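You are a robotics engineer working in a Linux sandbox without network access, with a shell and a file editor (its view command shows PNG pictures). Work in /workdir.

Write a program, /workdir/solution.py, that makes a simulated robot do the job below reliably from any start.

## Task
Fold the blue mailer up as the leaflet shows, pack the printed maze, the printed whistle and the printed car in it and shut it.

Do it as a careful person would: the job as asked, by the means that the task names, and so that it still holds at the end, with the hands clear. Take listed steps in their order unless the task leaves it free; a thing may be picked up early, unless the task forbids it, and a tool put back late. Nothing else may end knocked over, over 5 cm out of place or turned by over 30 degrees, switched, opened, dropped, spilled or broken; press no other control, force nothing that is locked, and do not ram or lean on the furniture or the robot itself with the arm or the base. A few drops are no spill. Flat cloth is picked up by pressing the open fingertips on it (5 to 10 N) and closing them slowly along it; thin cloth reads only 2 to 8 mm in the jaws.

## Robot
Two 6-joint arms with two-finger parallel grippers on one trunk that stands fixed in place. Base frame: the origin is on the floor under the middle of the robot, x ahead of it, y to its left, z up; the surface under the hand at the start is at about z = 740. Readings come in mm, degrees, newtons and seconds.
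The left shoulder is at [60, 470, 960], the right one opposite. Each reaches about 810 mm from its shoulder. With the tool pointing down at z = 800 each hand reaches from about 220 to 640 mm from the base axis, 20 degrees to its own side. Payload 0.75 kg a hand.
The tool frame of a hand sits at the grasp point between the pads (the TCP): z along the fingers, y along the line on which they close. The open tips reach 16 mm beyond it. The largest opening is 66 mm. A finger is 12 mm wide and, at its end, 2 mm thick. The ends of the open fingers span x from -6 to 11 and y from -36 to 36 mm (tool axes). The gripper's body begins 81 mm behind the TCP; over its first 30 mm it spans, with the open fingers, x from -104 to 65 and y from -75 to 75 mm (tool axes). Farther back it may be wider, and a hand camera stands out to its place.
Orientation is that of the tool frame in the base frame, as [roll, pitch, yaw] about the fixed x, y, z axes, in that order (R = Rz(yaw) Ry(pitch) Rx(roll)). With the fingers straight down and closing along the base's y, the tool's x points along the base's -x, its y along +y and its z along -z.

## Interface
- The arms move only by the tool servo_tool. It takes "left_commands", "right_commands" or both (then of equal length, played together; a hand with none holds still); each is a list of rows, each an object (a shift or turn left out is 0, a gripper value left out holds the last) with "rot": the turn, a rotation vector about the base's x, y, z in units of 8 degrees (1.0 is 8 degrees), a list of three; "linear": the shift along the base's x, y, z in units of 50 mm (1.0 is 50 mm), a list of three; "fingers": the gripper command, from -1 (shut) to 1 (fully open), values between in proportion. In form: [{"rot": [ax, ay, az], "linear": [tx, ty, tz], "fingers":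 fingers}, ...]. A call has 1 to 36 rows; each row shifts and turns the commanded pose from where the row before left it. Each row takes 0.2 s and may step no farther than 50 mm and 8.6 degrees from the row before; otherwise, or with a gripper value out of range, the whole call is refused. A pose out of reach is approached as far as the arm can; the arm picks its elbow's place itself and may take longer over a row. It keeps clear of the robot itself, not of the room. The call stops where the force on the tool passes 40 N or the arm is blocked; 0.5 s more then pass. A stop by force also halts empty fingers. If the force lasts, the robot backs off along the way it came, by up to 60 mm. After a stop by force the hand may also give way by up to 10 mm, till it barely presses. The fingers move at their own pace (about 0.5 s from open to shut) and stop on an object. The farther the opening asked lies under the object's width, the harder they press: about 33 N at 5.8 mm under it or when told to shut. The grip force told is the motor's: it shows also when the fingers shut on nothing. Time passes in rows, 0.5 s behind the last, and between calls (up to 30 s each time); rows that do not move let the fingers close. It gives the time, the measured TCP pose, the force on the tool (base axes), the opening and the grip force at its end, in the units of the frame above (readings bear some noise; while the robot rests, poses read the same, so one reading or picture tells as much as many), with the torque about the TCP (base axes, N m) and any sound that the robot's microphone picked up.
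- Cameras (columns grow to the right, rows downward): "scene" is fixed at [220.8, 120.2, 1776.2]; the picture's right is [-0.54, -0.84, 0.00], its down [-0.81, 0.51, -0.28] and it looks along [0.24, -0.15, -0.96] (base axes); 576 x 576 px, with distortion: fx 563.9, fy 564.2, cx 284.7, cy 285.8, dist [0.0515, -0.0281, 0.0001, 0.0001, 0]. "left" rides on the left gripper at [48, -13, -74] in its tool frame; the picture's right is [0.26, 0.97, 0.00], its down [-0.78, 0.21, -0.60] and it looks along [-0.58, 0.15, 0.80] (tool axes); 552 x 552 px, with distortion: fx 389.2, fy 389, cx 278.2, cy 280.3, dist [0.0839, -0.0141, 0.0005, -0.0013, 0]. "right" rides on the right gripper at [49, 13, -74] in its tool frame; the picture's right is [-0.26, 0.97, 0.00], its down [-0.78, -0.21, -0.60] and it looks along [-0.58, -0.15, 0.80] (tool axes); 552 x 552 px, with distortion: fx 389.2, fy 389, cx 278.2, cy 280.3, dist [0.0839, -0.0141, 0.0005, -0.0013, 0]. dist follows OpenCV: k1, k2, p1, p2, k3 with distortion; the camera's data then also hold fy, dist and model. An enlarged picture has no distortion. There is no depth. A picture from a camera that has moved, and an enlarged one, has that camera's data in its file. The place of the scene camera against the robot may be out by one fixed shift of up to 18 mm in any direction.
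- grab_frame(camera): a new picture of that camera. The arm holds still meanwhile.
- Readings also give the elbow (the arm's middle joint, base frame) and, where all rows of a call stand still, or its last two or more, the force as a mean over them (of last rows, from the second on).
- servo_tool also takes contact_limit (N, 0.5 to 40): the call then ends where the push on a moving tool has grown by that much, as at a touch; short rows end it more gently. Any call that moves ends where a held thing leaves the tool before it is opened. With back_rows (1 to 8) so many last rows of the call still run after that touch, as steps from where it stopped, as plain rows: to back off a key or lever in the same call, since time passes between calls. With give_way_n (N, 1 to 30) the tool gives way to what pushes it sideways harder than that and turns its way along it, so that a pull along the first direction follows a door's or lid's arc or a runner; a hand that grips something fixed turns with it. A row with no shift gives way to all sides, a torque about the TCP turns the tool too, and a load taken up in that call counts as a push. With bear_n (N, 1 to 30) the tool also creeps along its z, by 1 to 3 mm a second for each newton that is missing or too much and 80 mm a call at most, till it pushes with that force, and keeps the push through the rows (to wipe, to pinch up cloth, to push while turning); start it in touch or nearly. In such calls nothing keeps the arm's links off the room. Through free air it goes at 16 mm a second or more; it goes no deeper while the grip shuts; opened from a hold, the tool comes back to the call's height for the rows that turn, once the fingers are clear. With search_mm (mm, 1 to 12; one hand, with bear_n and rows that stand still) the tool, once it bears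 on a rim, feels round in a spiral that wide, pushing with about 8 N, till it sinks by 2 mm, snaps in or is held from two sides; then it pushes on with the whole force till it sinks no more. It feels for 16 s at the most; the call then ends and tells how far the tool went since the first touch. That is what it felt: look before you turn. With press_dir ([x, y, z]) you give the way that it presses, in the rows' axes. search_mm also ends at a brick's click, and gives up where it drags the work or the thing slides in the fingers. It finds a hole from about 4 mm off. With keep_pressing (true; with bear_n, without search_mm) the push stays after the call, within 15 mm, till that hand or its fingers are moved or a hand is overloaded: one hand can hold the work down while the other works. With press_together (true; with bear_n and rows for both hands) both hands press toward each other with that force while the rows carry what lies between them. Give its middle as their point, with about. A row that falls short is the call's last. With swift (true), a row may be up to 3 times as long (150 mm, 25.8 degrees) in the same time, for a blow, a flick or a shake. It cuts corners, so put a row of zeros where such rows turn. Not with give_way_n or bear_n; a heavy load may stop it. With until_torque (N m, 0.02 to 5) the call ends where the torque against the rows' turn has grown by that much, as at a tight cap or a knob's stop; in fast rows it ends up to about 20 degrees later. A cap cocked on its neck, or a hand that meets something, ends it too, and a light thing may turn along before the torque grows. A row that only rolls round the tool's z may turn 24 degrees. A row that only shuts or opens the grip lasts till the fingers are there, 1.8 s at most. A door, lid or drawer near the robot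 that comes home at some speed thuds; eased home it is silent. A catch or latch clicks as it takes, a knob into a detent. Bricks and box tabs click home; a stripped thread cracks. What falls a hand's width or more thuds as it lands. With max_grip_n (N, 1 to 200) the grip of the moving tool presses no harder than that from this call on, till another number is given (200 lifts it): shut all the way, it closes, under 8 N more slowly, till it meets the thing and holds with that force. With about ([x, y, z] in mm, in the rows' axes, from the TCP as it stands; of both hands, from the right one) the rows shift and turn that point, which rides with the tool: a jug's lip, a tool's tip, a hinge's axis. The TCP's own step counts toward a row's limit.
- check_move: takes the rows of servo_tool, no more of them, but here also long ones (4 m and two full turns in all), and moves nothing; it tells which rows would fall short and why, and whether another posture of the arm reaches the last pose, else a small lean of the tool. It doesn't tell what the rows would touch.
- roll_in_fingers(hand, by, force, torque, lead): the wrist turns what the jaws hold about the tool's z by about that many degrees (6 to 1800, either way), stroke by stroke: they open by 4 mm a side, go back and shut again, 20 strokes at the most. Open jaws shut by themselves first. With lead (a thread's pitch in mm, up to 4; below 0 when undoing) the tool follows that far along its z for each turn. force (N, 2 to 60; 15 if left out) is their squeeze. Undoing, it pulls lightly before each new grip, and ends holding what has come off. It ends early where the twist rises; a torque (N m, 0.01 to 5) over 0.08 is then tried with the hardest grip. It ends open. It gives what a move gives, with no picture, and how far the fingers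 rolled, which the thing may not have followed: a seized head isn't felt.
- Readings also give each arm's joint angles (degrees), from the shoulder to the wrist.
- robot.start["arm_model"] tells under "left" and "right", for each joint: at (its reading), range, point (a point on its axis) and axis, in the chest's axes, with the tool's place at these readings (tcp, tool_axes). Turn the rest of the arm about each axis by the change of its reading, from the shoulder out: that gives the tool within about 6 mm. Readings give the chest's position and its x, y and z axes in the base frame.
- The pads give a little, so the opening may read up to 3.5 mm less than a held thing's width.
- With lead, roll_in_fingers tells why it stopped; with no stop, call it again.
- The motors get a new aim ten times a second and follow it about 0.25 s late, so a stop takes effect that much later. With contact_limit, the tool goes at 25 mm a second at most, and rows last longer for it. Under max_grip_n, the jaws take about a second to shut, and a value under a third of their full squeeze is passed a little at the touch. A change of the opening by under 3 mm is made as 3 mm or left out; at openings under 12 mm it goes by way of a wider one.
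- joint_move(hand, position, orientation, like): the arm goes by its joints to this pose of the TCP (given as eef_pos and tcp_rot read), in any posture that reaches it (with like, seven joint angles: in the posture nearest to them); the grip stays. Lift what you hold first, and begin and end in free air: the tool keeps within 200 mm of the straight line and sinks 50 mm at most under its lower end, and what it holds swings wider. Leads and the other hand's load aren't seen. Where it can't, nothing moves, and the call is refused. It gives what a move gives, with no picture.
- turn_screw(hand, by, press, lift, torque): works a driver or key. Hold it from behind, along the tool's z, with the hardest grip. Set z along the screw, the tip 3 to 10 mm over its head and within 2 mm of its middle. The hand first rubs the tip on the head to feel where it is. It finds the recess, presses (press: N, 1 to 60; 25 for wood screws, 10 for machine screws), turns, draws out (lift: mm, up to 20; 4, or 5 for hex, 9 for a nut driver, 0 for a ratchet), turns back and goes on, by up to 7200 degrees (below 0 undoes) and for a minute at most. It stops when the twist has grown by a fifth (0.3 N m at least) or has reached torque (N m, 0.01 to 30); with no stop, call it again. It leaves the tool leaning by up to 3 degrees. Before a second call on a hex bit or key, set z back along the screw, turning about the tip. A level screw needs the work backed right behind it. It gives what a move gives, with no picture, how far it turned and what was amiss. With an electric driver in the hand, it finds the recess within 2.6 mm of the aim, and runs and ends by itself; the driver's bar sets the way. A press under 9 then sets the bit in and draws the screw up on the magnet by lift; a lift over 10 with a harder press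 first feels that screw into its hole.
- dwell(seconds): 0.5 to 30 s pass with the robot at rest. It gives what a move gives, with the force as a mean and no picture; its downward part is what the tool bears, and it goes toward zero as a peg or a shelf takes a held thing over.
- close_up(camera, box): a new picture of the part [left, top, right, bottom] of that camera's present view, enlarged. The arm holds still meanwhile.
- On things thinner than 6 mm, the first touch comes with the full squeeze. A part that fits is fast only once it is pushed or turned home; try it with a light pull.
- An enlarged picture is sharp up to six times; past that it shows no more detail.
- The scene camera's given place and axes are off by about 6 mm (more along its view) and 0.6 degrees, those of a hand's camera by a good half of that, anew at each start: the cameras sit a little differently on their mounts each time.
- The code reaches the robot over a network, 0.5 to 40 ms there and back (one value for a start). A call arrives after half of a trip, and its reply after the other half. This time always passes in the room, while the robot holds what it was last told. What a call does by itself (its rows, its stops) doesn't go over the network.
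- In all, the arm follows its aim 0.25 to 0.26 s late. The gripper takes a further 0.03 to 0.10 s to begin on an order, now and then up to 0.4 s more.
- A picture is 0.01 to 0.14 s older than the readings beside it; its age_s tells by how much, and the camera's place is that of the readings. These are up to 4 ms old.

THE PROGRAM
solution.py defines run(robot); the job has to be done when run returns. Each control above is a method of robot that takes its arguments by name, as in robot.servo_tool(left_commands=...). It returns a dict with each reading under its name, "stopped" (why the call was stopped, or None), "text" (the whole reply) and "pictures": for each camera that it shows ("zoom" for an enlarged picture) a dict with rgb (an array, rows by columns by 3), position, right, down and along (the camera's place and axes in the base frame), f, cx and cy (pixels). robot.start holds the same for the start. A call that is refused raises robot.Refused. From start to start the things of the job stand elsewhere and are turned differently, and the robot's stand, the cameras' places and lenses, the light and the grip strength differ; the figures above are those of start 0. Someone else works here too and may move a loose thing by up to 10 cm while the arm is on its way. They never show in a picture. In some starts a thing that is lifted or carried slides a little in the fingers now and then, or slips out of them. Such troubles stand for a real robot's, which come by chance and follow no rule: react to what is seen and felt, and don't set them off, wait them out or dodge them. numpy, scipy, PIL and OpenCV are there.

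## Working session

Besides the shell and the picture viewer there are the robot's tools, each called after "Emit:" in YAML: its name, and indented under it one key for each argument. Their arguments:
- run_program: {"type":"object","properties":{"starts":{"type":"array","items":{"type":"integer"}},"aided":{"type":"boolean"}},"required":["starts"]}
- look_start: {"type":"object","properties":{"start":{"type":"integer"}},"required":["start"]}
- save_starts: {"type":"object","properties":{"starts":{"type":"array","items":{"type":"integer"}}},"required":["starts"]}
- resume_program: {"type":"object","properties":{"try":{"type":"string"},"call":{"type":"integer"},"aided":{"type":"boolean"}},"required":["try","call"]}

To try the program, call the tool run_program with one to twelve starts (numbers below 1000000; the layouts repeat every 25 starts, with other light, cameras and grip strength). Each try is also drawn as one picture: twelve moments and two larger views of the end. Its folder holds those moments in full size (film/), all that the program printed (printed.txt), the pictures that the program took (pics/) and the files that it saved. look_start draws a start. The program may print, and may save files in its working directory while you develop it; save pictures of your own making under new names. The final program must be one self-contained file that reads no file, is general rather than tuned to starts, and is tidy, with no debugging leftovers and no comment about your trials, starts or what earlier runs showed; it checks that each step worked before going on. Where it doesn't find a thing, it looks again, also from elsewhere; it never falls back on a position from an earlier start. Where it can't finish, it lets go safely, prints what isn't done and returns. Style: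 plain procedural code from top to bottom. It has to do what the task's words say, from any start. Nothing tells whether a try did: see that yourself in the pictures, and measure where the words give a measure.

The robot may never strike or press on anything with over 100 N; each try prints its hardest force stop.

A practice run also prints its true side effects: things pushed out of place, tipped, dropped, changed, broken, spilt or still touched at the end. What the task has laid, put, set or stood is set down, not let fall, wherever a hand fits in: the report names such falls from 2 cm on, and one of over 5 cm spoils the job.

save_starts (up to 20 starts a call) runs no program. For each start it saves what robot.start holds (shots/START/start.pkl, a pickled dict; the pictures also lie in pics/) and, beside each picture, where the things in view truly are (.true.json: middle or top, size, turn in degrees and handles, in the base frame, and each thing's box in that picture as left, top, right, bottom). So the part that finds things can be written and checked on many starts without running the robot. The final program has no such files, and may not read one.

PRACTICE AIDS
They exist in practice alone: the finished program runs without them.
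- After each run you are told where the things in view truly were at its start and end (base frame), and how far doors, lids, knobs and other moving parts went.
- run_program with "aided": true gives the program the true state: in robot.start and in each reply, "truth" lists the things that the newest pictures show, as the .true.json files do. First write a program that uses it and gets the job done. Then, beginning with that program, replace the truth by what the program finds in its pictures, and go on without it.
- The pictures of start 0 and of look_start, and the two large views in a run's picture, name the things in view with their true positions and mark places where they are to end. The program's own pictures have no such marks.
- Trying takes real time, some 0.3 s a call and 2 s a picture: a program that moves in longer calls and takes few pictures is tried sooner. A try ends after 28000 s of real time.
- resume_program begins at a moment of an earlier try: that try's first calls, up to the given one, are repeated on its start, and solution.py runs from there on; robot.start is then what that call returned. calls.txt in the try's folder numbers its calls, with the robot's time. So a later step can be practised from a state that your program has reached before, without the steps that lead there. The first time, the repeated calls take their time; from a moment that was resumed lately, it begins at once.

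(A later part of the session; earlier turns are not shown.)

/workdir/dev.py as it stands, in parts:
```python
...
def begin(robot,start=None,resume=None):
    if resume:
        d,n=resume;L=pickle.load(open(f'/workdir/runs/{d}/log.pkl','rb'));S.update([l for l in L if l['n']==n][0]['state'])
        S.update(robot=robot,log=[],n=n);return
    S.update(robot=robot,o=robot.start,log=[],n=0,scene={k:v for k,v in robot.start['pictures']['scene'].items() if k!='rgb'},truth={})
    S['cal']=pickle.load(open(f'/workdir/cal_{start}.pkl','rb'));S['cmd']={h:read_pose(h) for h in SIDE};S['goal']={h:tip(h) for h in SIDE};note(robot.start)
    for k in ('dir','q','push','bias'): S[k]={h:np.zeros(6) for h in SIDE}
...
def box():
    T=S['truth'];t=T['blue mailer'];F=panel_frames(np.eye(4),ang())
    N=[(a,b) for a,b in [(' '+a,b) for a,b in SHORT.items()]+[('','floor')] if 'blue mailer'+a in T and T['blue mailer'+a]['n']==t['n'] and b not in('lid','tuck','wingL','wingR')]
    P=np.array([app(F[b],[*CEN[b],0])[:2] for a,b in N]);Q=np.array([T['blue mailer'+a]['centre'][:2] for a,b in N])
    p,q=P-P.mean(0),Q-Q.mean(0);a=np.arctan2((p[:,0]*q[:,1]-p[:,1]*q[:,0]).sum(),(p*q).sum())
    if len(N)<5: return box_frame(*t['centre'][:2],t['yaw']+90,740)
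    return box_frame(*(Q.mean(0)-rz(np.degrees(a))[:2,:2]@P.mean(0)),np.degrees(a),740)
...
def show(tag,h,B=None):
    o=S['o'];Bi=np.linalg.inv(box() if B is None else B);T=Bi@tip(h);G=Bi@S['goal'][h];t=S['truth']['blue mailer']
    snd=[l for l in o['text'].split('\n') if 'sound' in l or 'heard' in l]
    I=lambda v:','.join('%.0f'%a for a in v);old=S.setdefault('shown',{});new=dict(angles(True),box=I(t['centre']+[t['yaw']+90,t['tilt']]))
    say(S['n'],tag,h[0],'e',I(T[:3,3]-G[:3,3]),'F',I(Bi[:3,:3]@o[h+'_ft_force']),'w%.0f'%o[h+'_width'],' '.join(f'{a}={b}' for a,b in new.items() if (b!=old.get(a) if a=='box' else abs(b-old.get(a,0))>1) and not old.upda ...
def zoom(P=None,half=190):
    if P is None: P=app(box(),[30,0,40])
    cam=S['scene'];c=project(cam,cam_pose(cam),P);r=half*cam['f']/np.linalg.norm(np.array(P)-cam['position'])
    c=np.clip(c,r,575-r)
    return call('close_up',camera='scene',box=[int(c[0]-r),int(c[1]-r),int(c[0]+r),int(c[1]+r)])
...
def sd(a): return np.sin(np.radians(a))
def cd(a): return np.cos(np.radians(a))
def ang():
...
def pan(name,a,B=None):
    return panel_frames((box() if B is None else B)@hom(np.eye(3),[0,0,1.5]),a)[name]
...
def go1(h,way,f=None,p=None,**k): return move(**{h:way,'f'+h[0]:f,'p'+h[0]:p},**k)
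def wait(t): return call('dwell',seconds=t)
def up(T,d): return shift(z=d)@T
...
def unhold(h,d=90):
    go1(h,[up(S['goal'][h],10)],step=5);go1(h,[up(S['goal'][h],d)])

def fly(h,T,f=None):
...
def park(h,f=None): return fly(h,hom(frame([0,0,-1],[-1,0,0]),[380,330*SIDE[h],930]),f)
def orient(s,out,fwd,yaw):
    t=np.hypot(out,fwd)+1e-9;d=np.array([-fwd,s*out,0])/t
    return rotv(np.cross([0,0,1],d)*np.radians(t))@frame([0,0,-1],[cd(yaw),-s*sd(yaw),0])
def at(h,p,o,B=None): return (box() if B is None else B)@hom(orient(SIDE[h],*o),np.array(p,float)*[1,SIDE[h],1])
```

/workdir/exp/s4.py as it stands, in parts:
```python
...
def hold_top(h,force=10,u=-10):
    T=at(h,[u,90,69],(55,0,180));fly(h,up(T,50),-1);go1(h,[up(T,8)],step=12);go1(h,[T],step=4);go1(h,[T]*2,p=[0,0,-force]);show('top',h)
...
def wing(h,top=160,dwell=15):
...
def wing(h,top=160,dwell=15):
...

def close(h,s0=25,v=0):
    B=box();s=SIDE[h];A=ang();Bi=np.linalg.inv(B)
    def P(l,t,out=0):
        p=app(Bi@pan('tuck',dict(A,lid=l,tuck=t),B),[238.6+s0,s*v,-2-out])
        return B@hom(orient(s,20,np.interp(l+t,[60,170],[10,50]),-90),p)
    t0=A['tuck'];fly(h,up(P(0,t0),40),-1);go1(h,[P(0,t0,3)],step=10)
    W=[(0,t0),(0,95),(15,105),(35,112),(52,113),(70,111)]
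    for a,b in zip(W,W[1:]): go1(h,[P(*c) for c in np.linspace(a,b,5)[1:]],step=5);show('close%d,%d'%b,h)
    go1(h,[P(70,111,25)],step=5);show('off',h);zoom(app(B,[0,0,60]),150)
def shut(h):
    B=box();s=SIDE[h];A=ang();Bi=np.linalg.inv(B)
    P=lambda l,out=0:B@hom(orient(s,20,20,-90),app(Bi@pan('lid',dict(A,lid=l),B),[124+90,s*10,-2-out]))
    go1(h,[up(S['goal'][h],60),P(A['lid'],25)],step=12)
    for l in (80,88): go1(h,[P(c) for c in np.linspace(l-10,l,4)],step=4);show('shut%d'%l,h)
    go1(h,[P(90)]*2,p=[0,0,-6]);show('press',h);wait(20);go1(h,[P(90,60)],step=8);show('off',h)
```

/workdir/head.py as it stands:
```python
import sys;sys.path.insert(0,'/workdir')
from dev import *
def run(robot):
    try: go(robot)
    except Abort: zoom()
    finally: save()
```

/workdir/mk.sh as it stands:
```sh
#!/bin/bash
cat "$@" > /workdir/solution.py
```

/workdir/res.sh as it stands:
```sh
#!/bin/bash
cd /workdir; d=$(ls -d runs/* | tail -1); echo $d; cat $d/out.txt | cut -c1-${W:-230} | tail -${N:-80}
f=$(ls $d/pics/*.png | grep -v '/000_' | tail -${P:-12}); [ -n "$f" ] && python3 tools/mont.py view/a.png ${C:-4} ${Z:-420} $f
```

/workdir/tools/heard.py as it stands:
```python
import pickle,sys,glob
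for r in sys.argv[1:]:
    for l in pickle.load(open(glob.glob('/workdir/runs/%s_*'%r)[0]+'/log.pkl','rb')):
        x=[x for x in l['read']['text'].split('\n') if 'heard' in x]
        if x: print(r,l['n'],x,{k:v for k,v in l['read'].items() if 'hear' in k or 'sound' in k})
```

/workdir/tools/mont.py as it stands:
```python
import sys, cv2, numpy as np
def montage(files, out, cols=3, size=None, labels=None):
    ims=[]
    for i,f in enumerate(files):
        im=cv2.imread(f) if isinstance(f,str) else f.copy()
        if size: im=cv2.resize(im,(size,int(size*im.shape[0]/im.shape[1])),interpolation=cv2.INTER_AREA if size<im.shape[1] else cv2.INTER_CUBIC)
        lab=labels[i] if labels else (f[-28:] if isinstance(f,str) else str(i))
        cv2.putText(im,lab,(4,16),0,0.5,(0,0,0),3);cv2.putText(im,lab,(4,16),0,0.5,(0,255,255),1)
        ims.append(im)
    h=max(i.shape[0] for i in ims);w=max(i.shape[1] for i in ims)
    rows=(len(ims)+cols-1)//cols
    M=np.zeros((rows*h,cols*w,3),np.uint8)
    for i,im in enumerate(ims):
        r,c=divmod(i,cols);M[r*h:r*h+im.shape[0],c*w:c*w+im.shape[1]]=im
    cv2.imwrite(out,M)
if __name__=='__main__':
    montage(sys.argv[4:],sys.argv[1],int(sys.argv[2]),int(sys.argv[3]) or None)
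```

Emit:
resume_program:
  try: "057_start3"
  call: 253
  aided: true

```text
start 3: the program ran to its end; ended at 778 s after 23 calls; force stops 0; side effects: none; picture: runs/058_start3/film.png
truly, at the start (base frame, mm): blue mailer middle [325.0, -43.0, 741.0], turned -85.0 degrees; printed maze middle [397.0, 268.0, 748.0], turned -177.0 degrees; blue mailer inside top [329.0, -43.0, 743.0], turned -85.0 degrees; printed whistle middle [603.0, 107.0, 748.0], turned -79.0 degrees; printed car middle [510.0, 215.0, 749.0], turned -163.0 degrees; blue mailer back wall middle [417.0, -36.0, 741.0], turned to -0.0 degrees (shut 90.0, open 0.0); blue mailer right outer wall middle [336.0, -169.0, 741.0], turned to -0.0 degrees (shut 90.0, open 0.0); blue mailer front wall middle [234.0, -51.0, 741.0], turned to 0.0 degrees (shut 90.0, open 0.0); blue mailer right back ear middle [425.0, -152.0, 741.0], turned to 0.0 degrees (shut 90.0, open 0.0); blue mailer left outer wall middle [315.0, 82.0, 741.0], turned to -0.0 degrees (shut 90.0, open 0.0); blue mailer right wall top middle [339.0, -205.0, 741.0], turned to 0.0 degrees (shut 90.0, open 0.0); blue mailer left back ear middle [406.0, 80.0, 741.0], turned to 0.0 degrees (shut 90.0, open 0.0); blue mailer right front ear middle [245.0, -167.0, 741.0], turned to -0.0 degrees (shut 90.0, open 0.0); blue mailer lid middle [506.0, -29.0, 741.0], turned to -0.0 degrees (shut 90.0, open 0.0); blue mailer left front ear middle [226.0, 65.0, 741.0], turned to -0.0 degrees (shut 90.0, open 0.0); blue mailer right lid wing middle [515.0, -134.0, 741.0], turned to 0.0 degrees (shut 90.0, open 0.0)
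truly, at the end (base frame, mm): blue mailer middle [386.0, -87.0, 741.0], turned -87.0 degrees; printed maze middle [397.0, 268.0, 748.0], turned -177.0 degrees; printed whistle middle [603.0, 107.0, 748.0], turned -79.0 degrees; printed car middle [510.0, 215.0, 749.0], turned -163.0 degrees; blue mailer front wall middle [327.0, -90.0, 774.0], turned to 89.9 degrees (shut 90.0, open 0.0); blue mailer lid middle [448.0, -84.0, 864.0], turned to -1.0 degrees (shut 90.0, open 0.0); blue mailer tuck flap middle [424.0, -85.0, 935.0], turned to 62.1 degrees (shut 90.0, open 0.0); blue mailer left outer wall middle [382.0, 6.0, 774.0], turned to 89.7 degrees (shut 90.0, open 0.0); blue mailer right wall top middle [390.0, -177.0, 806.0], turned to 93.6 degrees (shut 90.0, open 0.0); blue mailer right lid wing middle [427.0, -165.0, 865.0], turned to 95.7 degrees (shut 90.0, open 0.0); blue mailer right inner wall middle [390.0, -173.0, 774.0], turned to 85.7 degrees (shut 90.0, open 0.0); blue mailer back wall middle [446.0, -84.0, 774.0], turned to 89.3 degrees (shut 90.0, open 0.0); blue mailer left lid wing middle [442.0, 22.0, 865.0], turned to 1.1 degrees (shut 90.0, open 0.0); blue mailer right outer wall middle [391.0, -180.0, 774.0], turned to 89.6 degrees (shut 90.0, open 0.0); transfer tape middle [285.0, 230.0, 750.0], turned -99.0 degrees; mailer leaflet middle [772.0, -164.0, 873.0], turned -91.0 degrees
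truly, parts that move: blue mailer back wall turns from 90 (shut) to 0 (open) degrees: -0 at the start, -0 to 91.2 on the way, 89.3 at the end; blue mailer right outer wall turns from 90 (shut) to 0 (open) degrees: -0 at the start, -0 to 89.6 on the way, 89.6 at the end; blue mailer front wall turns from 90 (shut) to 0 (open) degrees: 0 at the start, 0 to 89.9 on the way, 89.9 at the end; blue mailer right back ear turns from 90 (shut) to 0 (open) degrees: 0 at the start, 0 to 0 on the way, 0 at the end; blue mailer left outer wall turns from 90 (shut) to 0 (open) degrees: -0 at the start, -0 to 89.7 on the way, 89.7 at the end; blue mailer right wall top turns from 90 (shut) to 0 (open) degrees: 0 at the start, 0 to 94.9 on the way, 93.6 at the end; blue mailer left back ear turns from 90 (shut) to 0 (open) degrees: 0 at the start, 0 to 89.5 on the way, 89.5 at the end; blue mailer right front ear turns from 90 (shut) to 0 (open) degrees: -0 at the start, -0 to -0 on the way, -0 at the end
```

```bash
cd /workdir && C=3 Z=500 ./res.sh
```

```text
runs/058_start3
256 grip r e 2,3,-0 F -5,-2,3 w2 back=89 innerR=85 box=387,-89,741,3,0
257 tuck r e -3,3,2 F 7,2,-4 w2 lid=2 tuck=34
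258 tuck r e -3,3,2 F 1,2,6 w2 tuck=75 topR=94
259 tuck r e -2,4,3 F -8,-0,7 w2 tuck=112
263 off r e -2,2,-1 F 8,2,-7 w33 tuck=62
266 wing30 r e 1,-1,-2 F 10,-1,-8 w0 back=91 wingR=23
267 wing60 r e 3,-2,-1 F 9,-2,-6 w0 lid=6 wingR=48
268 wing100 r e -0,-1,-2 F 3,-2,1 w0 lid=1 wingR=95
269 wing160 r e -1,0,-2 F -8,-3,4 w0 back=88 lid=-3 wingR=157
270 held r e -0,2,-2 F -3,-2,2 w0 wingR=159 box=387,-88,741,3,0
272 off r e -1,1,-0 F 7,1,-7 w0 wingR=95
  close 275 l.rail/tuck=-1
  fly gap 0
```

```bash
cd /workdir && cat >> exp/s4.py <<'EOF'

def hold4(h,force=20):
    P=lambda u,z:at(h,[u,20,z],(8,0,90));fly(h,P(-105,110),1);go1(h,[P(-100,82),P(-76,80),P(-74,14)],step=15);go1(h,[P(-74,4)],step=4);go1(h,[P(-74,4)],p=[0,0,-force]);show('hold',h)
def unhold4(h):
    P=lambda u,z:at(h,[u,20,z],(8,0,90));go1(h,[P(-74,14)],step=5);go1(h,[P(-76,80),P(-100,82),P(-105,110)],step=15);park(h)
EOF
cat > exp/e21.py <<'EOF'
def go(robot):
    begin(robot,resume=('058_start3',273));B=box()
    unhold4('left')
    hold4('right');wing('left');park('left');unhold4('right');zoom(app(B,[0,0,80]),170)
    hold_top('right');close('left');shut('left');park('left');unhold('right');park('right');wait(10);show('end','left');zoom(app(B,[0,0,60]),150)
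EOF
./mk.sh head.py exp/s4.py exp/e21.py
```

```text
(no output)
```

Emit:
resume_program:
  try: "058_start3"
  call: 273
  aided: true

```text
start 3: the program ran to its end; ended at 852 s after 26 calls; force stops 0; side effects: order box right roll is still touched; picture: runs/059_start3/film.png
truly, at the start (base frame, mm): blue mailer middle [325.0, -43.0, 741.0], turned -85.0 degrees; printed maze middle [397.0, 268.0, 748.0], turned -177.0 degrees; blue mailer inside top [329.0, -43.0, 743.0], turned -85.0 degrees; printed whistle middle [603.0, 107.0, 748.0], turned -79.0 degrees; printed car middle [510.0, 215.0, 749.0], turned -163.0 degrees; blue mailer back wall middle [417.0, -36.0, 741.0], turned to -0.0 degrees (shut 90.0, open 0.0); blue mailer right outer wall middle [336.0, -169.0, 741.0], turned to -0.0 degrees (shut 90.0, open 0.0); blue mailer front wall middle [234.0, -51.0, 741.0], turned to 0.0 degrees (shut 90.0, open 0.0); blue mailer right back ear middle [425.0, -152.0, 741.0], turned to 0.0 degrees (shut 90.0, open 0.0); blue mailer left outer wall middle [315.0, 82.0, 741.0], turned to -0.0 degrees (shut 90.0, open 0.0); blue mailer right wall top middle [339.0, -205.0, 741.0], turned to 0.0 degrees (shut 90.0, open 0.0); blue mailer left back ear middle [406.0, 80.0, 741.0], turned to 0.0 degrees (shut 90.0, open 0.0); blue mailer right front ear middle [245.0, -167.0, 741.0], turned to -0.0 degrees (shut 90.0, open 0.0); blue mailer lid middle [506.0, -29.0, 741.0], turned to -0.0 degrees (shut 90.0, open 0.0); blue mailer left front ear middle [226.0, 65.0, 741.0], turned to -0.0 degrees (shut 90.0, open 0.0); blue mailer right lid wing middle [515.0, -134.0, 741.0], turned to 0.0 degrees (shut 90.0, open 0.0)
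truly, at the end (base frame, mm): blue mailer middle [385.0, -91.0, 742.0], turned -87.0 degrees; printed maze middle [397.0, 268.0, 748.0], turned -177.0 degrees; blue mailer inside top [389.0, -91.0, 743.0], turned -87.0 degrees; printed whistle middle [603.0, 107.0, 748.0], turned -79.0 degrees; printed car middle [510.0, 215.0, 749.0], turned -163.0 degrees; blue mailer right wall top middle [390.0, -181.0, 806.0], turned to 93.6 degrees (shut 90.0, open 0.0); blue mailer right outer wall middle [390.0, -184.0, 774.0], turned to 89.8 degrees (shut 90.0, open 0.0); blue mailer right inner wall middle [389.0, -177.0, 774.0], turned to 85.8 degrees (shut 90.0, open 0.0); blue mailer right front ear middle [357.0, -183.0, 773.0], turned to 89.6 degrees (shut 90.0, open 0.0); blue mailer right lid wing middle [427.0, -169.0, 865.0], turned to 95.6 degrees (shut 90.0, open 0.0); blue mailer front wall middle [326.0, -94.0, 774.0], turned to 89.9 degrees (shut 90.0, open 0.0); blue mailer back wall middle [445.0, -88.0, 774.0], turned to 89.3 degrees (shut 90.0, open 0.0); blue mailer lid middle [447.0, -88.0, 864.0], turned to -1.2 degrees (shut 90.0, open 0.0); blue mailer tuck flap middle [423.0, -89.0, 936.0], turned to 62.1 degrees (shut 90.0, open 0.0); blue mailer left wall top middle [381.0, -1.0, 807.0], turned to 79.1 degrees (shut 90.0, open 0.0); blue mailer left inner wall middle [381.0, -5.0, 776.0], turned to 100.1 degrees (shut 90.0, open 0.0)
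truly, parts that move: blue mailer back wall turns from 90 (shut) to 0 (open) degrees: -0 at the start, -0 to 91.2 on the way, 89.3 at the end; blue mailer right outer wall turns from 90 (shut) to 0 (open) degrees: -0 at the start, -0 to 89.8 on the way, 89.8 at the end; blue mailer front wall turns from 90 (shut) to 0 (open) degrees: 0 at the start, 0 to 89.9 on the way, 89.9 at the end; blue mailer right back ear turns from 90 (shut) to 0 (open) degrees: 0 at the start, 0 to 0 on the way, 0 at the end; blue mailer left outer wall turns from 90 (shut) to 0 (open) degrees: -0 at the start, -0 to 89.7 on the way, 89.7 at the end; blue mailer right wall top turns from 90 (shut) to 0 (open) degrees: 0 at the start, 0 to 94.9 on the way, 93.6 at the end; blue mailer left back ear turns from 90 (shut) to 0 (open) degrees: 0 at the start, 0 to 89.5 on the way, 89.5 at the end; blue mailer right front ear turns from 90 (shut) to 0 (open) degrees: -0 at the start, -0 to 89.6 on the way, 89.6 at the end
```

```bash
cd /workdir && C=3 Z=500 ./res.sh
```

```text
runs/059_start3
280 hold r e -2,1,-1 F 4,6,28 w66 
283 wing30 l e 4,6,-4 F 8,-4,-7 w0 back=91 wingL=15 box=387,-88,742,3,0
284 wing60 l e 6,5,-2 F 7,-3,-5 w0 lid=6 wingL=38 box=387,-88,741,3,0
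285 wing100 l e 3,4,-2 F -5,8,3 w0 lid=1 wingL=91
286 wing160 l e -0,2,-2 F -6,6,4 w0 back=88 lid=-3 wingL=158
287 held l e 1,-0,-1 F -2,2,3 w0 wingL=160
289 off l e 2,1,-2 F 4,-6,-6 w0 wingL=96
  fly gap 7
298 top r e 2,2,1 F -5,-0,19 w0 lid=-1 box=385,-91,742,3,0
no way left 40 -50 [ 56.5  56.3  16.    0.9  85.1 -30.5]
```

```bash
cd /workdir && sed -i "s/orient(s,20,np.interp(l+t,\[60,170\],\[10,50\]),-90)/orient(s,np.interp(l+t,[60,170],[40,20]),np.interp(l+t,[60,170],[15,50]),-90)/; s/def close(h,s0=25,v=0)/def close(h,s0=25,v=15)/; s/fly(h,up(P(0,t0),40),-1)/fly(h,back(P(0,t0,10),30),-1)/" exp/s4.py && cat > exp/e21.py <<'EOF'
def go(robot):
    begin(robot,resume=('059_start3',298));B=box()
    close('left');shut('left');park('left');unhold('right');park('right');wait(10);show('end','left');zoom(app(B,[0,0,60]),150)
EOF
./mk.sh head.py exp/s4.py exp/e21.py
```

```text
(no output)
```

Emit:
resume_program:
  try: "059_start3"
  call: 298
  aided: true

```text
start 3: the program ran to its end; ended at 867 s after 8 calls; force stops 0; side effects: order box flap is still touched; order box right roll is still touched; picture: runs/060_start3/film.png
truly, at the start (base frame, mm): blue mailer middle [325.0, -43.0, 741.0], turned -85.0 degrees; printed maze middle [397.0, 268.0, 748.0], turned -177.0 degrees; blue mailer inside top [329.0, -43.0, 743.0], turned -85.0 degrees; printed whistle middle [603.0, 107.0, 748.0], turned -79.0 degrees; printed car middle [510.0, 215.0, 749.0], turned -163.0 degrees; blue mailer back wall middle [417.0, -36.0, 741.0], turned to -0.0 degrees (shut 90.0, open 0.0); blue mailer right outer wall middle [336.0, -169.0, 741.0], turned to -0.0 degrees (shut 90.0, open 0.0); blue mailer front wall middle [234.0, -51.0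, 741.0], turned to 0.0 degrees (shut 90.0, open 0.0); blue mailer right back ear middle [425.0, -152.0, 741.0], turned to 0.0 degrees (shut 90.0, open 0.0); blue mailer left outer wall middle [315.0, 82.0, 741.0], turned to -0.0 degrees (shut 90.0, open 0.0); blue mailer right wall top middle [339.0, -205.0, 741.0], turned to 0.0 degrees (shut 90.0, open 0.0); blue mailer left back ear middle [406.0, 80.0, 741.0], turned to 0.0 degrees (shut 90.0, open 0.0); blue mailer right front ear middle [245.0, -167.0, 741.0], turned to -0.0 degrees (shut 90.0, open 0.0); blue mailer lid middle [506.0, -29.0, 741.0], turned to -0.0 degrees (shut 90.0, open 0.0); blue mailer left front ear middle [226.0, 65.0, 741.0], turned to -0.0 degrees (shut 90.0, open 0.0); blue mailer right lid wing middle [515.0, -134.0, 741.0], turned to 0.0 degrees (shut 90.0, open 0.0)
truly, at the end (base frame, mm): blue mailer middle [387.0, -91.0, 741.0], turned -88.0 degrees; printed maze middle [397.0, 268.0, 748.0], turned -177.0 degrees; printed whistle middle [603.0, 107.0, 748.0], turned -79.0 degrees; printed car middle [510.0, 215.0, 749.0], turned -163.0 degrees; blue mailer right wall top middle [390.0, -181.0, 806.0], turned to 94.3 degrees (shut 90.0, open 0.0); blue mailer right lid wing middle [389.0, -171.0, 790.0], turned to 95.5 degrees (shut 90.0, open 0.0); blue mailer tuck flap middle [318.0, -94.0, 797.0], turned to 65.9 degrees (shut 90.0, open 0.0); blue mailer right outer wall middle [390.0, -184.0, 774.0], turned to 90.1 degrees (shut 90.0, open 0.0); blue mailer right inner wall middle [390.0, -177.0, 774.0], turned to 85.5 degrees (shut 90.0, open 0.0); blue mailer front wall middle [328.0, -94.0, 774.0], turned to 89.9 degrees (shut 90.0, open 0.0); blue mailer lid middle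 [389.0, -91.0, 814.0], turned to 83.0 degrees (shut 90.0, open 0.0); blue mailer left lid wing middle [382.0, -12.0, 791.0], turned to 96.1 degrees (shut 90.0, open 0.0); blue mailer left front ear middle [350.0, -3.0, 773.0], turned to 89.5 degrees (shut 90.0, open 0.0); blue mailer left wall top middle [383.0, -1.0, 807.0], turned to 79.1 degrees (shut 90.0, open 0.0); blue mailer left inner wall middle [383.0, -5.0, 776.0], turned to 100.1 degrees (shut 90.0, open 0.0); blue mailer left outer wall middle [383.0, 2.0, 774.0], turned to 89.7 degrees (shut 90.0, open 0.0)
truly, parts that move: blue mailer back wall turns from 90 (shut) to 0 (open) degrees: -0 at the start, -0 to 91.2 on the way, 89.3 at the end; blue mailer right outer wall turns from 90 (shut) to 0 (open) degrees: -0 at the start, -0 to 90.1 on the way, 90.1 at the end; blue mailer front wall turns from 90 (shut) to 0 (open) degrees: 0 at the start, 0 to 89.9 on the way, 89.9 at the end; blue mailer right back ear turns from 90 (shut) to 0 (open) degrees: 0 at the start, 0 to 0 on the way, 0 at the end; blue mailer left outer wall turns from 90 (shut) to 0 (open) degrees: -0 at the start, -0 to 89.7 on the way, 89.7 at the end; blue mailer right wall top turns from 90 (shut) to 0 (open) degrees: 0 at the start, 0 to 94.3 on the way, 94.3 at the end; blue mailer left back ear turns from 90 (shut) to 0 (open) degrees: 0 at the start, 0 to 0 on the way, 0 at the end; blue mailer right front ear turns from 90 (shut) to 0 (open) degrees: -0 at the start, -0 to -0 on the way, -0 at the end
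```

```bash
cd /workdir && C=2 Z=576 ./res.sh
```

```text
runs/060_start3
301 close0,95 l e 3,2,5 F 2,0,7 w0 back=91 lid=7 tuck=67 box=385,-91,741,3,0
302 close15,105 l e 3,1,10 F 0,-1,10 w0 lid=22
303 close35,112 l e -3,-1,8 F -3,2,8 w0 back=89 lid=46 box=386,-91,741,3,0
304 close52,113 l e -4,-2,5 F -6,13,6 w0 lid=65
  close 305 l.body/trunk=8
305 close70,111 l e -4,-2,2 F -2,-2,5 w0 lid=83 tuck=65 box=387,-91,741,2,0
  close 306 l.body/trunk=0 l.rail/trunk=0
```

```bash
cd /workdir
grep -n close_up runs/059_start3/calls.txt | tail -2; cat >> exp/s4.py <<'EOF'

def close(h,rho=107,w=44,v=0,out=15):
    B=box();s=SIDE[h];A=ang();Bi=np.linalg.inv(B);H=app(Bi@pan('back',A,B),[124,s*v,0])
    def P(psi,r=rho,w=w,th=None,rear=False):
        R=orient(s,out,np.interp(psi,[21,87],[0,25]) if th is None else th,90);y=R[:,1]*np.sign(R[0,1])
        return B@hom(R,H+r*np.array([-sd(psi),0,cd(psi)])+(-1 if rear else 1)*w/2*y)
    f=w/33-1
    fly(h,up(P(22),65),f);go1(h,[up(P(22),30)],step=12);go1(h,[P(22)],step=5);show('fold',h)
    for a,b in ((22,40),(40,60),(60,75),(75,86)): go1(h,[P(c) for c in np.linspace(a,b,5)[1:]],step=6);show('close%d'%b,h)
    Q=lambda l:P(l-1.5,76,66,np.interp(l,[70,90],[25,10]),True)
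    go1(h,[Q(71)]*3,f=1,step=5);show('open',h)
    for l in (80,88): go1(h,[Q(c) for c in np.linspace(l-8,l,4)],step=4);show('shut%d'%l,h)
    go1(h,[Q(90)]*2,p=[0,0,-6]);show('press',h);wait(20);go1(h,[up(Q(90),70)],step=8);show('off',h)
EOF
cat > exp/e21.py <<'EOF'
def go(robot):
    begin(robot,resume=('059_start3',294));B=box()
    hold_top('left',14);close('right');park('right');unhold('left');park('left');wait(10);show('end','left');zoom(app(B,[0,0,60]),150)
EOF
./mk.sh head.py exp/s4.py exp/e21.py
```

```text
294:294 845.0 s close_up
299:299 851.8 s close_up
```

Emit:
resume_program:
  try: "059_start3"
  call: 294
  aided: true

```text
start 3: the program ran to its end; ended at 916 s after 23 calls; force stops 0; side effects: none; picture: runs/061_start3/film.png
truly, at the start (base frame, mm): blue mailer middle [325.0, -43.0, 741.0], turned -85.0 degrees; printed maze middle [397.0, 268.0, 748.0], turned -177.0 degrees; blue mailer inside top [329.0, -43.0, 743.0], turned -85.0 degrees; printed whistle middle [603.0, 107.0, 748.0], turned -79.0 degrees; printed car middle [510.0, 215.0, 749.0], turned -163.0 degrees; blue mailer back wall middle [417.0, -36.0, 741.0], turned to -0.0 degrees (shut 90.0, open 0.0); blue mailer right outer wall middle [336.0, -169.0, 741.0], turned to -0.0 degrees (shut 90.0, open 0.0); blue mailer front wall middle [234.0, -51.0, 741.0], turned to 0.0 degrees (shut 90.0, open 0.0); blue mailer right back ear middle [425.0, -152.0, 741.0], turned to 0.0 degrees (shut 90.0, open 0.0); blue mailer left outer wall middle [315.0, 82.0, 741.0], turned to -0.0 degrees (shut 90.0, open 0.0); blue mailer right wall top middle [339.0, -205.0, 741.0], turned to 0.0 degrees (shut 90.0, open 0.0); blue mailer left back ear middle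 [406.0, 80.0, 741.0], turned to 0.0 degrees (shut 90.0, open 0.0); blue mailer right front ear middle [245.0, -167.0, 741.0], turned to -0.0 degrees (shut 90.0, open 0.0); blue mailer lid middle [506.0, -29.0, 741.0], turned to -0.0 degrees (shut 90.0, open 0.0); blue mailer left front ear middle [226.0, 65.0, 741.0], turned to -0.0 degrees (shut 90.0, open 0.0); blue mailer right lid wing middle [515.0, -134.0, 741.0], turned to 0.0 degrees (shut 90.0, open 0.0)
truly, at the end (base frame, mm): blue mailer middle [386.0, -91.0, 741.0], turned -87.0 degrees; printed maze middle [397.0, 268.0, 748.0], turned -177.0 degrees; printed whistle middle [603.0, 107.0, 748.0], turned -79.0 degrees; printed car middle [510.0, 215.0, 749.0], turned -163.0 degrees; blue mailer right wall top middle [390.0, -182.0, 806.0], turned to 93.4 degrees (shut 90.0, open 0.0); blue mailer right outer wall middle [390.0, -185.0, 774.0], turned to 89.6 degrees (shut 90.0, open 0.0); blue mailer right front ear middle [357.0, -183.0, 773.0], turned to 89.5 degrees (shut 90.0, open 0.0); blue mailer right inner wall middle [390.0, -178.0, 774.0], turned to 86.0 degrees (shut 90.0, open 0.0); blue mailer right lid wing middle [391.0, -171.0, 780.0], turned to 95.5 degrees (shut 90.0, open 0.0); transfer tape middle [285.0, 230.0, 750.0], turned -99.0 degrees; blue mailer lid middle [387.0, -91.0, 804.0], turned to 91.5 degrees (shut 90.0, open 0.0); blue mailer front wall middle [327.0, -94.0, 774.0], turned to 89.4 degrees (shut 90.0, open 0.0); blue mailer tuck flap middle [330.0, -94.0, 773.0], turned to 88.1 degrees (shut 90.0, open 0.0); blue mailer back wall middle [444.0, -89.0, 774.0], turned to 90.8 degrees (shut 90.0, open 0.0); blue mailer left wall top middle [382.0, -1.0, 807.0],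 turned to 79.3 degrees (shut 90.0, open 0.0); blue mailer left lid wing middle [383.0, -12.0, 780.0], turned to 95.4 degrees (shut 90.0, open 0.0)
truly, parts that move: blue mailer back wall turns from 90 (shut) to 0 (open) degrees: -0 at the start, -0 to 91.2 on the way, 90.8 at the end; blue mailer right outer wall turns from 90 (shut) to 0 (open) degrees: -0 at the start, -0 to 89.6 on the way, 89.6 at the end; blue mailer front wall turns from 90 (shut) to 0 (open) degrees: 0 at the start, 0 to 89.9 on the way, 89.4 at the end; blue mailer right back ear turns from 90 (shut) to 0 (open) degrees: 0 at the start, 0 to 0 on the way, 0 at the end; blue mailer left outer wall turns from 90 (shut) to 0 (open) degrees: -0 at the start, -0 to 89.7 on the way, 89.7 at the end; blue mailer right wall top turns from 90 (shut) to 0 (open) degrees: 0 at the start, 0 to 93.6 on the way, 93.4 at the end; blue mailer left back ear turns from 90 (shut) to 0 (open) degrees: 0 at the start, 0 to 0 on the way, 0 at the end; blue mailer right front ear turns from 90 (shut) to 0 (open) degrees: -0 at the start, -0 to 89.5 on the way, 89.5 at the end
```

```bash
cd /workdir && C=2 Z=576 ./res.sh
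```

```text
runs/061_start3
298 top l e 2,-0,0 F -1,0,19 w0 lid=-1 box=386,-92,742,3,0
301 fold r e -3,5,4 F 1,1,7 w44 lid=1 tuck=110 box=386,-92,741,3,0
302 close40 r e -0,3,5 F 9,10,3 w44 back=91 lid=13 tuck=112
303 close60 r e -1,4,7 F 7,6,4 w45 lid=34
304 close75 r e -3,5,3 F -1,2,8 w45 lid=54
305 close86 r e -5,5,2 F -2,2,7 w45 lid=70 tuck=107
306 open r e 1,3,4 F 7,6,-2 w66 lid=67 tuck=103
307 shut80 r e -2,4,2 F -7,-6,4 w66 lid=78 tuck=99
308 shut88 r e -2,4,1 F -6,-7,3 w66 lid=86 tuck=92
309 press r e -3,2,-2 F -4,-4,5 w66 lid=91 tuck=88
311 off r e -0,2,-1 F -0,1,-6 w66 box=386,-91,741,3,0
316 end l e -1,5,-1 F 4,-1,-1 w0 
```

```bash
cd /workdir
python3 tools/heard.py 061; python3 tools/mont.py view/a.png 2 500 runs/061_start3/pics/*zoom.png runs/059_start3/pics/*zoom.png
```

```text
(no output)
```

View /workdir/view/a.png

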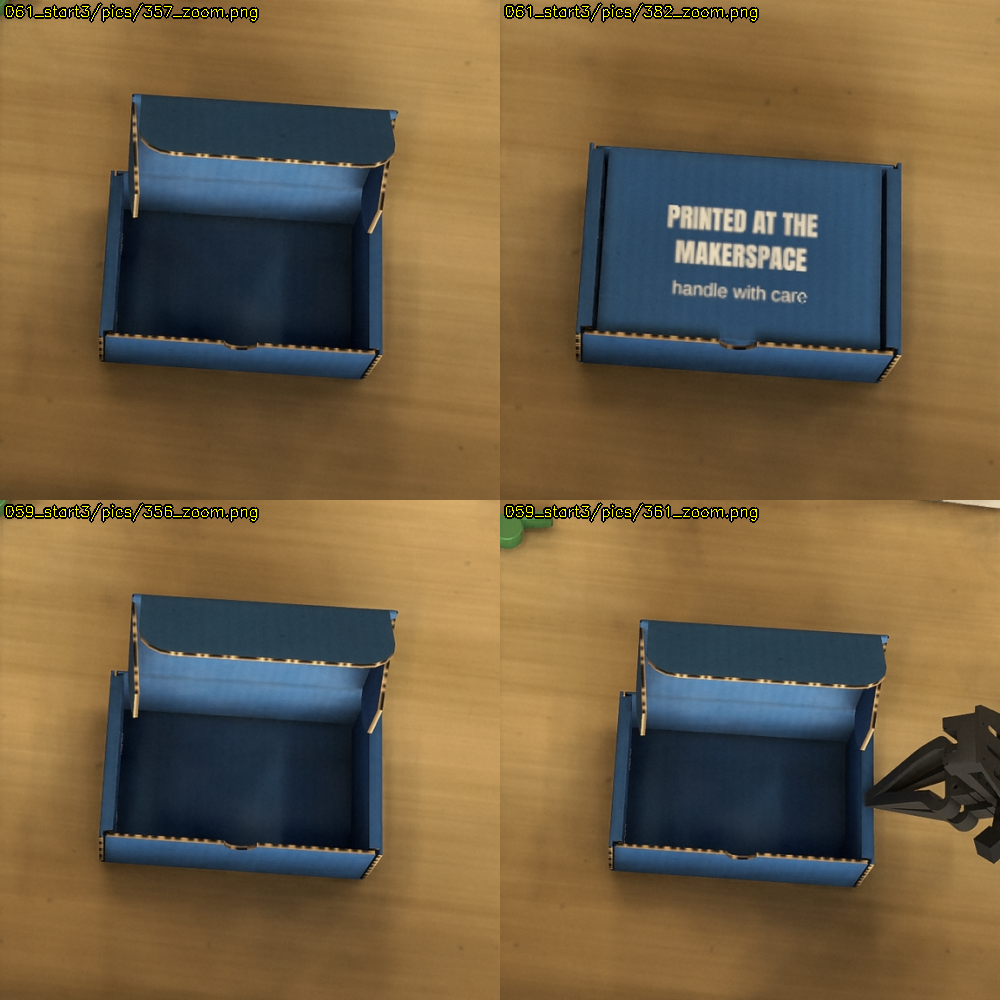

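```bash
cd /workdir && cat tools/cal3.py tools/rd.py; echo ------; cat exp/e4.py | head -40; python3 - <<'EOF'
import pickle,numpy as np
np.set_printoptions(precision=2,suppress=True,linewidth=200)
for s in (3,6): print(pickle.load(open(f'cal_{s}.pkl','rb')))
EOF
ls runs | head -20 | tr '\n' ' '
```

```text
from rd import *
from arm import *
for d in sys.argv[1:]:
  B,st,out=pickle.load(open(d+'/cal.pkl','rb'));res={}
  for h in ('left','right'):
    V=[o for o in out if o[0]==h]
    Q=[ik(h,o[2],o[1]) for o in V]
    def f(x):
        r=[]
        for o,q in zip(V,Q):
            i=o[4];C=nudge(fk(h,q+x[:6])@np.linalg.inv(fk(h,q))@o[3],x[6:12]);r.append(((project(o[5],C,i['P'][::2])-i['m'][::2])*i['n'][::2]).sum(1))
        return np.r_[np.concatenate(r),x[:6]/3,x[6:9]/.7,x[9:12]/.1]
    r=least_squares(f,np.zeros(12),loss='soft_l1');res[h]=r.x;print(h,r.x,np.mean(abs(r.fun)))
  pickle.dump(res,open('cal_%s.pkl'%d.split('start')[1],'wb'))
import sys,glob,pickle,json,numpy as np,cv2
sys.path.insert(0,'/workdir');sys.path.insert(0,'/workdir/tools')
from mont import montage
from model import *
np.set_printoptions(precision=1,suppress=True,linewidth=200)
def loadcam(f):
    cam={k:(np.array(v) if isinstance(v,list) else v) for k,v in json.load(open(f[:-3]+'json')).items()};cam['rgb']=cv2.imread(f)[...,::-1].copy();return cam
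def loadrun(d):
    L=pickle.load(open(d+'/log.pkl','rb'));F=[f for f in sorted(glob.glob(d+'/pics/*.png')) if not f.split('/')[-1].startswith('000')]
    P=[l for l in L if l['name'] in('grab_frame','close_up')]
    assert len(P)==len(F),(len(P),len(F))
    for l,f in zip(P,F): l['cam']=loadcam(f);l['file']=f
    return L,P
def tcp(r,h): return hom(Rot.from_euler('xyz',r[h+'_tcp_rot'],degrees=True).as_matrix(),r[h+'_eef_pos'])
def last(): return sorted(glob.glob('/workdir/runs/*'))[-1]
------
def go(robot):
    begin(robot,3);B=box();home()
    zl=[0,-sd(25),-cd(25)];zr=[0,sd(35),-cd(35)];x=[-1,0,0]
    move([pose([0,40,80],zl,x)],[pose([0,-236,60],zr,x)],fl=-1,fr=-1);show('hover','left');show('hover','right')
    move([pose([0,40,12],zl,x)],[pose([0,-236,10],zr,x)],step=12)
    move([pose([0,40,2],zl,x)],[pose([0,-236,1.5],zr,x)],step=3);show('touch','left');show('touch','right')
    move([pose([0,40,2],zl,x)],pl=[0,0,-12]);show('touch','left')
    for v in (-232,-229):
        move(right=[pose([0,v,1.5],zr,x,B)],step=3);show('in','right')
    for a in (0,3,6,10,15,20,30,40,50):
        move(right=[pose([0,-93.2-135*cd(a/2),1.5+135*sd(a/2)],zr,x,B)],step=3,pr=B[:3,:3]@[0,5*cd(a/2),-5*sd(a/2)]);show('arc%d'%a,'right')
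        if a in (10,30,50): zoom(app(B,[0,-190,0]),120)
    move(right=[pose([0,-260,50],zr,x,B)],step=10);show('off','right');show('held','left')
    zoom(app(B,[0,-190,0]),120);show('off','right')
{'left': array([ 0.3 ,  0.61, -0.79, -2.61,  1.7 ,  0.89, -0.67,  2.18, -4.32, -0.25, -0.43, -0.09]), 'right': array([ 0.45,  0.6 , -1.07, -1.91,  1.48, -0.56, -4.33,  0.75, -0.24, -0.62,  0.06,  0.09])}
{'left': array([-0.14, -0.06,  0.07, -0.01,  0.16,  5.37, -2.5 ,  0.34,  2.01, -0.25,  0.22,  0.15]), 'right': array([-1.58, -0.  , -0.94,  4.29,  1.78, -0.48, -1.77, -0.13, -3.9 ,  0.04,  0.22,  0.1 ])}
003_start0 004_start0 005_start0 006_start3 006_start6 007_start3 008_start3 009_start3 010_start3 011_start3 012_start3 013_start3 014_start3 015_start3 016_start3 017_start3 018_start3 019_start3 020_start3 021_start3 
```

```bash
cd /workdir && python3 - <<'EOF'
import pickle,json,glob,numpy as np
np.set_printoptions(precision=0,suppress=True,linewidth=200)
print(glob.glob('shots/0/*')+glob.glob('shots/0/*/*'))
for s in range(25):
    T={}
    for f in glob.glob(f'shots/{s}/**/*.true.json',recursive=True):
        d=json.load(open(f)); d=d['things'] if isinstance(d,dict) and 'things' in d else d
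        for t in d: T[t['name']]=t
    o=pickle.load(open(f'shots/{s}/start.pkl','rb'));c=o['pictures']['scene']
    g=lambda n:'%s(%s|%s)'%(n[-4:],','.join('%.0f'%a for a in T[n]['centre'][:3 if 'mailer' in n else 2]),'%.0f'%T[n].get('yaw',0)) if n in T else '-'
    print(s,*[g(n) for n in ('blue mailer','printed maze','printed whistle','printed car','transfer tape')],np.array(c['position']),'f%.0f'%c['f'])
print(T.keys())
EOF
```

```text
['shots/0/start.pkl', 'shots/0/pics', 'shots/0/pics/000_scene.png', 'shots/0/pics/000_left.json', 'shots/0/pics/000_left.png', 'shots/0/pics/000_scene.json', 'shots/0/pics/000_scene.true.json', 'shots/0/pics/000_right.true.json', 'shots/0/pics/000_right.png', 'shots/0/pics/000_left.true.json', 'shots/0/pics/000_right.json']
0 iler(324,-118,741|-102) maze(542,275|166) stle(515,180|-104)  car(430,184|-164) - [ 221.  120. 1776.] f564
1 iler(338,-37,741|-125) maze(400,268|179) stle(596,57|-87)  car(578,177|-169) tape(285,230|-99) [ 228.  101. 1754.] f578
2 iler(330,-95,741|-97) maze(400,212|160) stle(474,158|-100)  car(537,217|-147) tape(285,230|-99) [ 129.  -45. 2073.] f770
3 iler(325,-43,741|-85) maze(397,268|-177) stle(603,107|-79)  car(510,215|-163) - [  45.  -23. 1720.] f588
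4 iler(308,-42,741|-128) maze(358,247|174) stle(574,185|-88)  car(487,267|172) tape(285,330|-99) [   4.  205. 2047.] f770
5 iler(297,-59,741|-75) maze(422,209|-171) stle(569,135|-95)  car(546,260|171) - [  89.  -65. 2078.] f770
6 iler(362,-75,741|-75) maze(507,213|158) stle(639,206|-71)  car(526,291|162) tape(285,330|-99) [ 156.   42. 1710.] f642
7 iler(344,-62,741|-112) maze(308,250|-179) stle(528,73|-91)  car(467,213|-170) - [ 118.   60. 1725.] f612
8 iler(362,-28,741|-52) maze(298,242|-149) stle(643,206|-44)  car(457,259|-139) - [ 143.  -35. 1727.] f561
9 iler(314,-104,741|-69) maze(513,267|-174) stle(623,76|-42)  car(412,225|-132) tape(285,230|-99) [ 176.  -44. 1776.] f606
10 iler(342,-88,741|-102) maze(323,220|169) stle(500,135|-52)  car(460,279|-128) - [  44.   62. 1701.] f671
11 iler(308,-82,741|-84) maze(320,250|166) stle(442,162|-54)  car(444,268|-165) - [  43.  170. 1674.] f543
12 iler(303,-90,741|-52) maze(410,249|-173) stle(606,103|-78)  car(505,205|166) tape(285,230|-99) [ 124. -146. 1737.] f523
13 iler(238,-60,741|-107) maze(374,218|-160) stle(515,20|-36)  car(468,289|177) tape(235,280|-99) [ 152.   41. 1762.] f552
14 iler(301,-44,741|-58) maze(458,281|153) stle(576,109|-70)  car(580,188|-157) tape(285,230|-99) [ 211.  161. 1777.] f579
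15 iler(304,-137,741|-89) maze(382,263|-157) stle(569,77|-37)  car(356,168|-134) - [  55.   27. 2054.] f770
16 iler(300,-108,741|-109) maze(412,267|175) stle(535,63|-101)  car(570,200|-147) - [ 202.  -35. 1775.] f496
17 iler(312,-73,741|-123) maze(355,224|174) stle(561,127|-91)  car(494,166|-137) - [ 157.   55. 1715.] f586
18 iler(328,-47,741|-56) maze(327,223|-163) stle(565,237|-79)  car(494,227|174) tape(285,330|-99) [ 126. -600. 1351.] f673
19 iler(338,-56,741|-121) maze(452,262|177) stle(570,56|-108)  car(566,221|163) tape(285,230|-99) [ 210.   -4. 1739.] f588
20 iler(309,-36,741|-117) maze(335,259|-142) stle(612,132|-71)  car(461,242|-177) tape(235,280|-99) [ 169.  211. 1714.] f500
21 iler(345,-199,741|-68) maze(426,280|-150) stle(535,118|-75)  car(519,197|172) tape(285,230|-99) [  77.   77. 2066.] f770
22 iler(337,-72,741|-121) maze(371,252|164) stle(568,46|-62)  car(549,184|-132) tape(285,230|-99) [ 157.  129. 1747.] f520
23 iler(344,-55,741|-123) maze(359,212|-176) stle(579,118|-101)  car(450,233|-173) tape(285,230|-99) [  42.   66. 2051.] f770
24 iler(328,-103,741|-77) maze(382,199|-179) stle(546,121|-108)  car(480,216|171) tape(285,230|-99) [  68.   87. 1691.] f638
dict_keys(['blue mailer', 'printed maze', 'blue mailer inside', 'printed whistle', 'printed car', 'blue mailer front wall', 'blue mailer left front ear', 'blue mailer left outer wall', 'transfer tape', 'blue mailer left wall top', 'blue mailer left inner wall', 'blue mailer back wall', 'blue mailer left back ear', 'blue mailer right front ear', 'blue mailer right outer wall', 'blue mailer right wall top'])
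```

```bash
cd /workdir && python3 tools/mont.py view/a.png 4 480 shots/{18,13,21,8}/pics/000_scene.png shots/{18,13}/pics/000_left.png shots/{18,13}/pics/000_right.png; python3 - <<'EOF'
import pickle,numpy as np
for s in range(25,30):
    o=pickle.load(open(f'/workdir/shots/{s}/start.pkl','rb'));print(s,np.round(o['pictures']['scene']['position']),o['left_eef_pos'],o['right_eef_pos'],o['chest position'])
print(o.keys(),o['pictures']['scene'].keys(),o['pictures']['left'].keys())
EOF
```

```text
25 [ 105.  -83. 1757.] [374.7, 186.9, 1011.7] [328.8, -132.5, 1060.4] [0.2, 0.1, 960.1]
26 [ 220.  242. 1722.] [391.8, 282.4, 992.6] [344.5, -80.6, 1015.8] [-0.0, 0.0, 960.0]
27 [ 223.  -24. 1735.] [373.1, 188.8, 1009.3] [332.8, -120.4, 1037.5] [0.0, 0.1, 960.0]
28 [ -57.  155. 2044.] [348.9, 230.5, 1048.3] [280.9, -70.7, 1031.6] [0.1, 0.1, 960.1]
29 [ -83.   75. 2057.] [392.2, 346.7, 1004.3] [352.8, -28.1, 996.4] [-0.1, 0.0, 960.2]
dict_keys(['stopped', 'text', 'clock', 'left_eef_pos', 'left_tcp_rot', 'left_ft_force', 'left_moment', 'left_width', 'left_gripper_force', 'left_joint angles', 'left_elbow', 'right_eef_pos', 'right_tcp_rot', 'right_ft_force', 'right_moment', 'right_width', 'right_gripper_force', 'right_joint angles', 'right_elbow', 'chest position', 'chest axes', 'pictures', 'arm_model']) dict_keys(['position', 'right', 'down', 'along', 'f', 'cx', 'cy', 'fy', 'dist', 'model', 'age_s', 'rgb']) dict_keys(['position', 'right', 'down', 'along', 'f', 'cx', 'cy', 'fy', 'dist', 'model', 'age_s', 'rgb'])
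```

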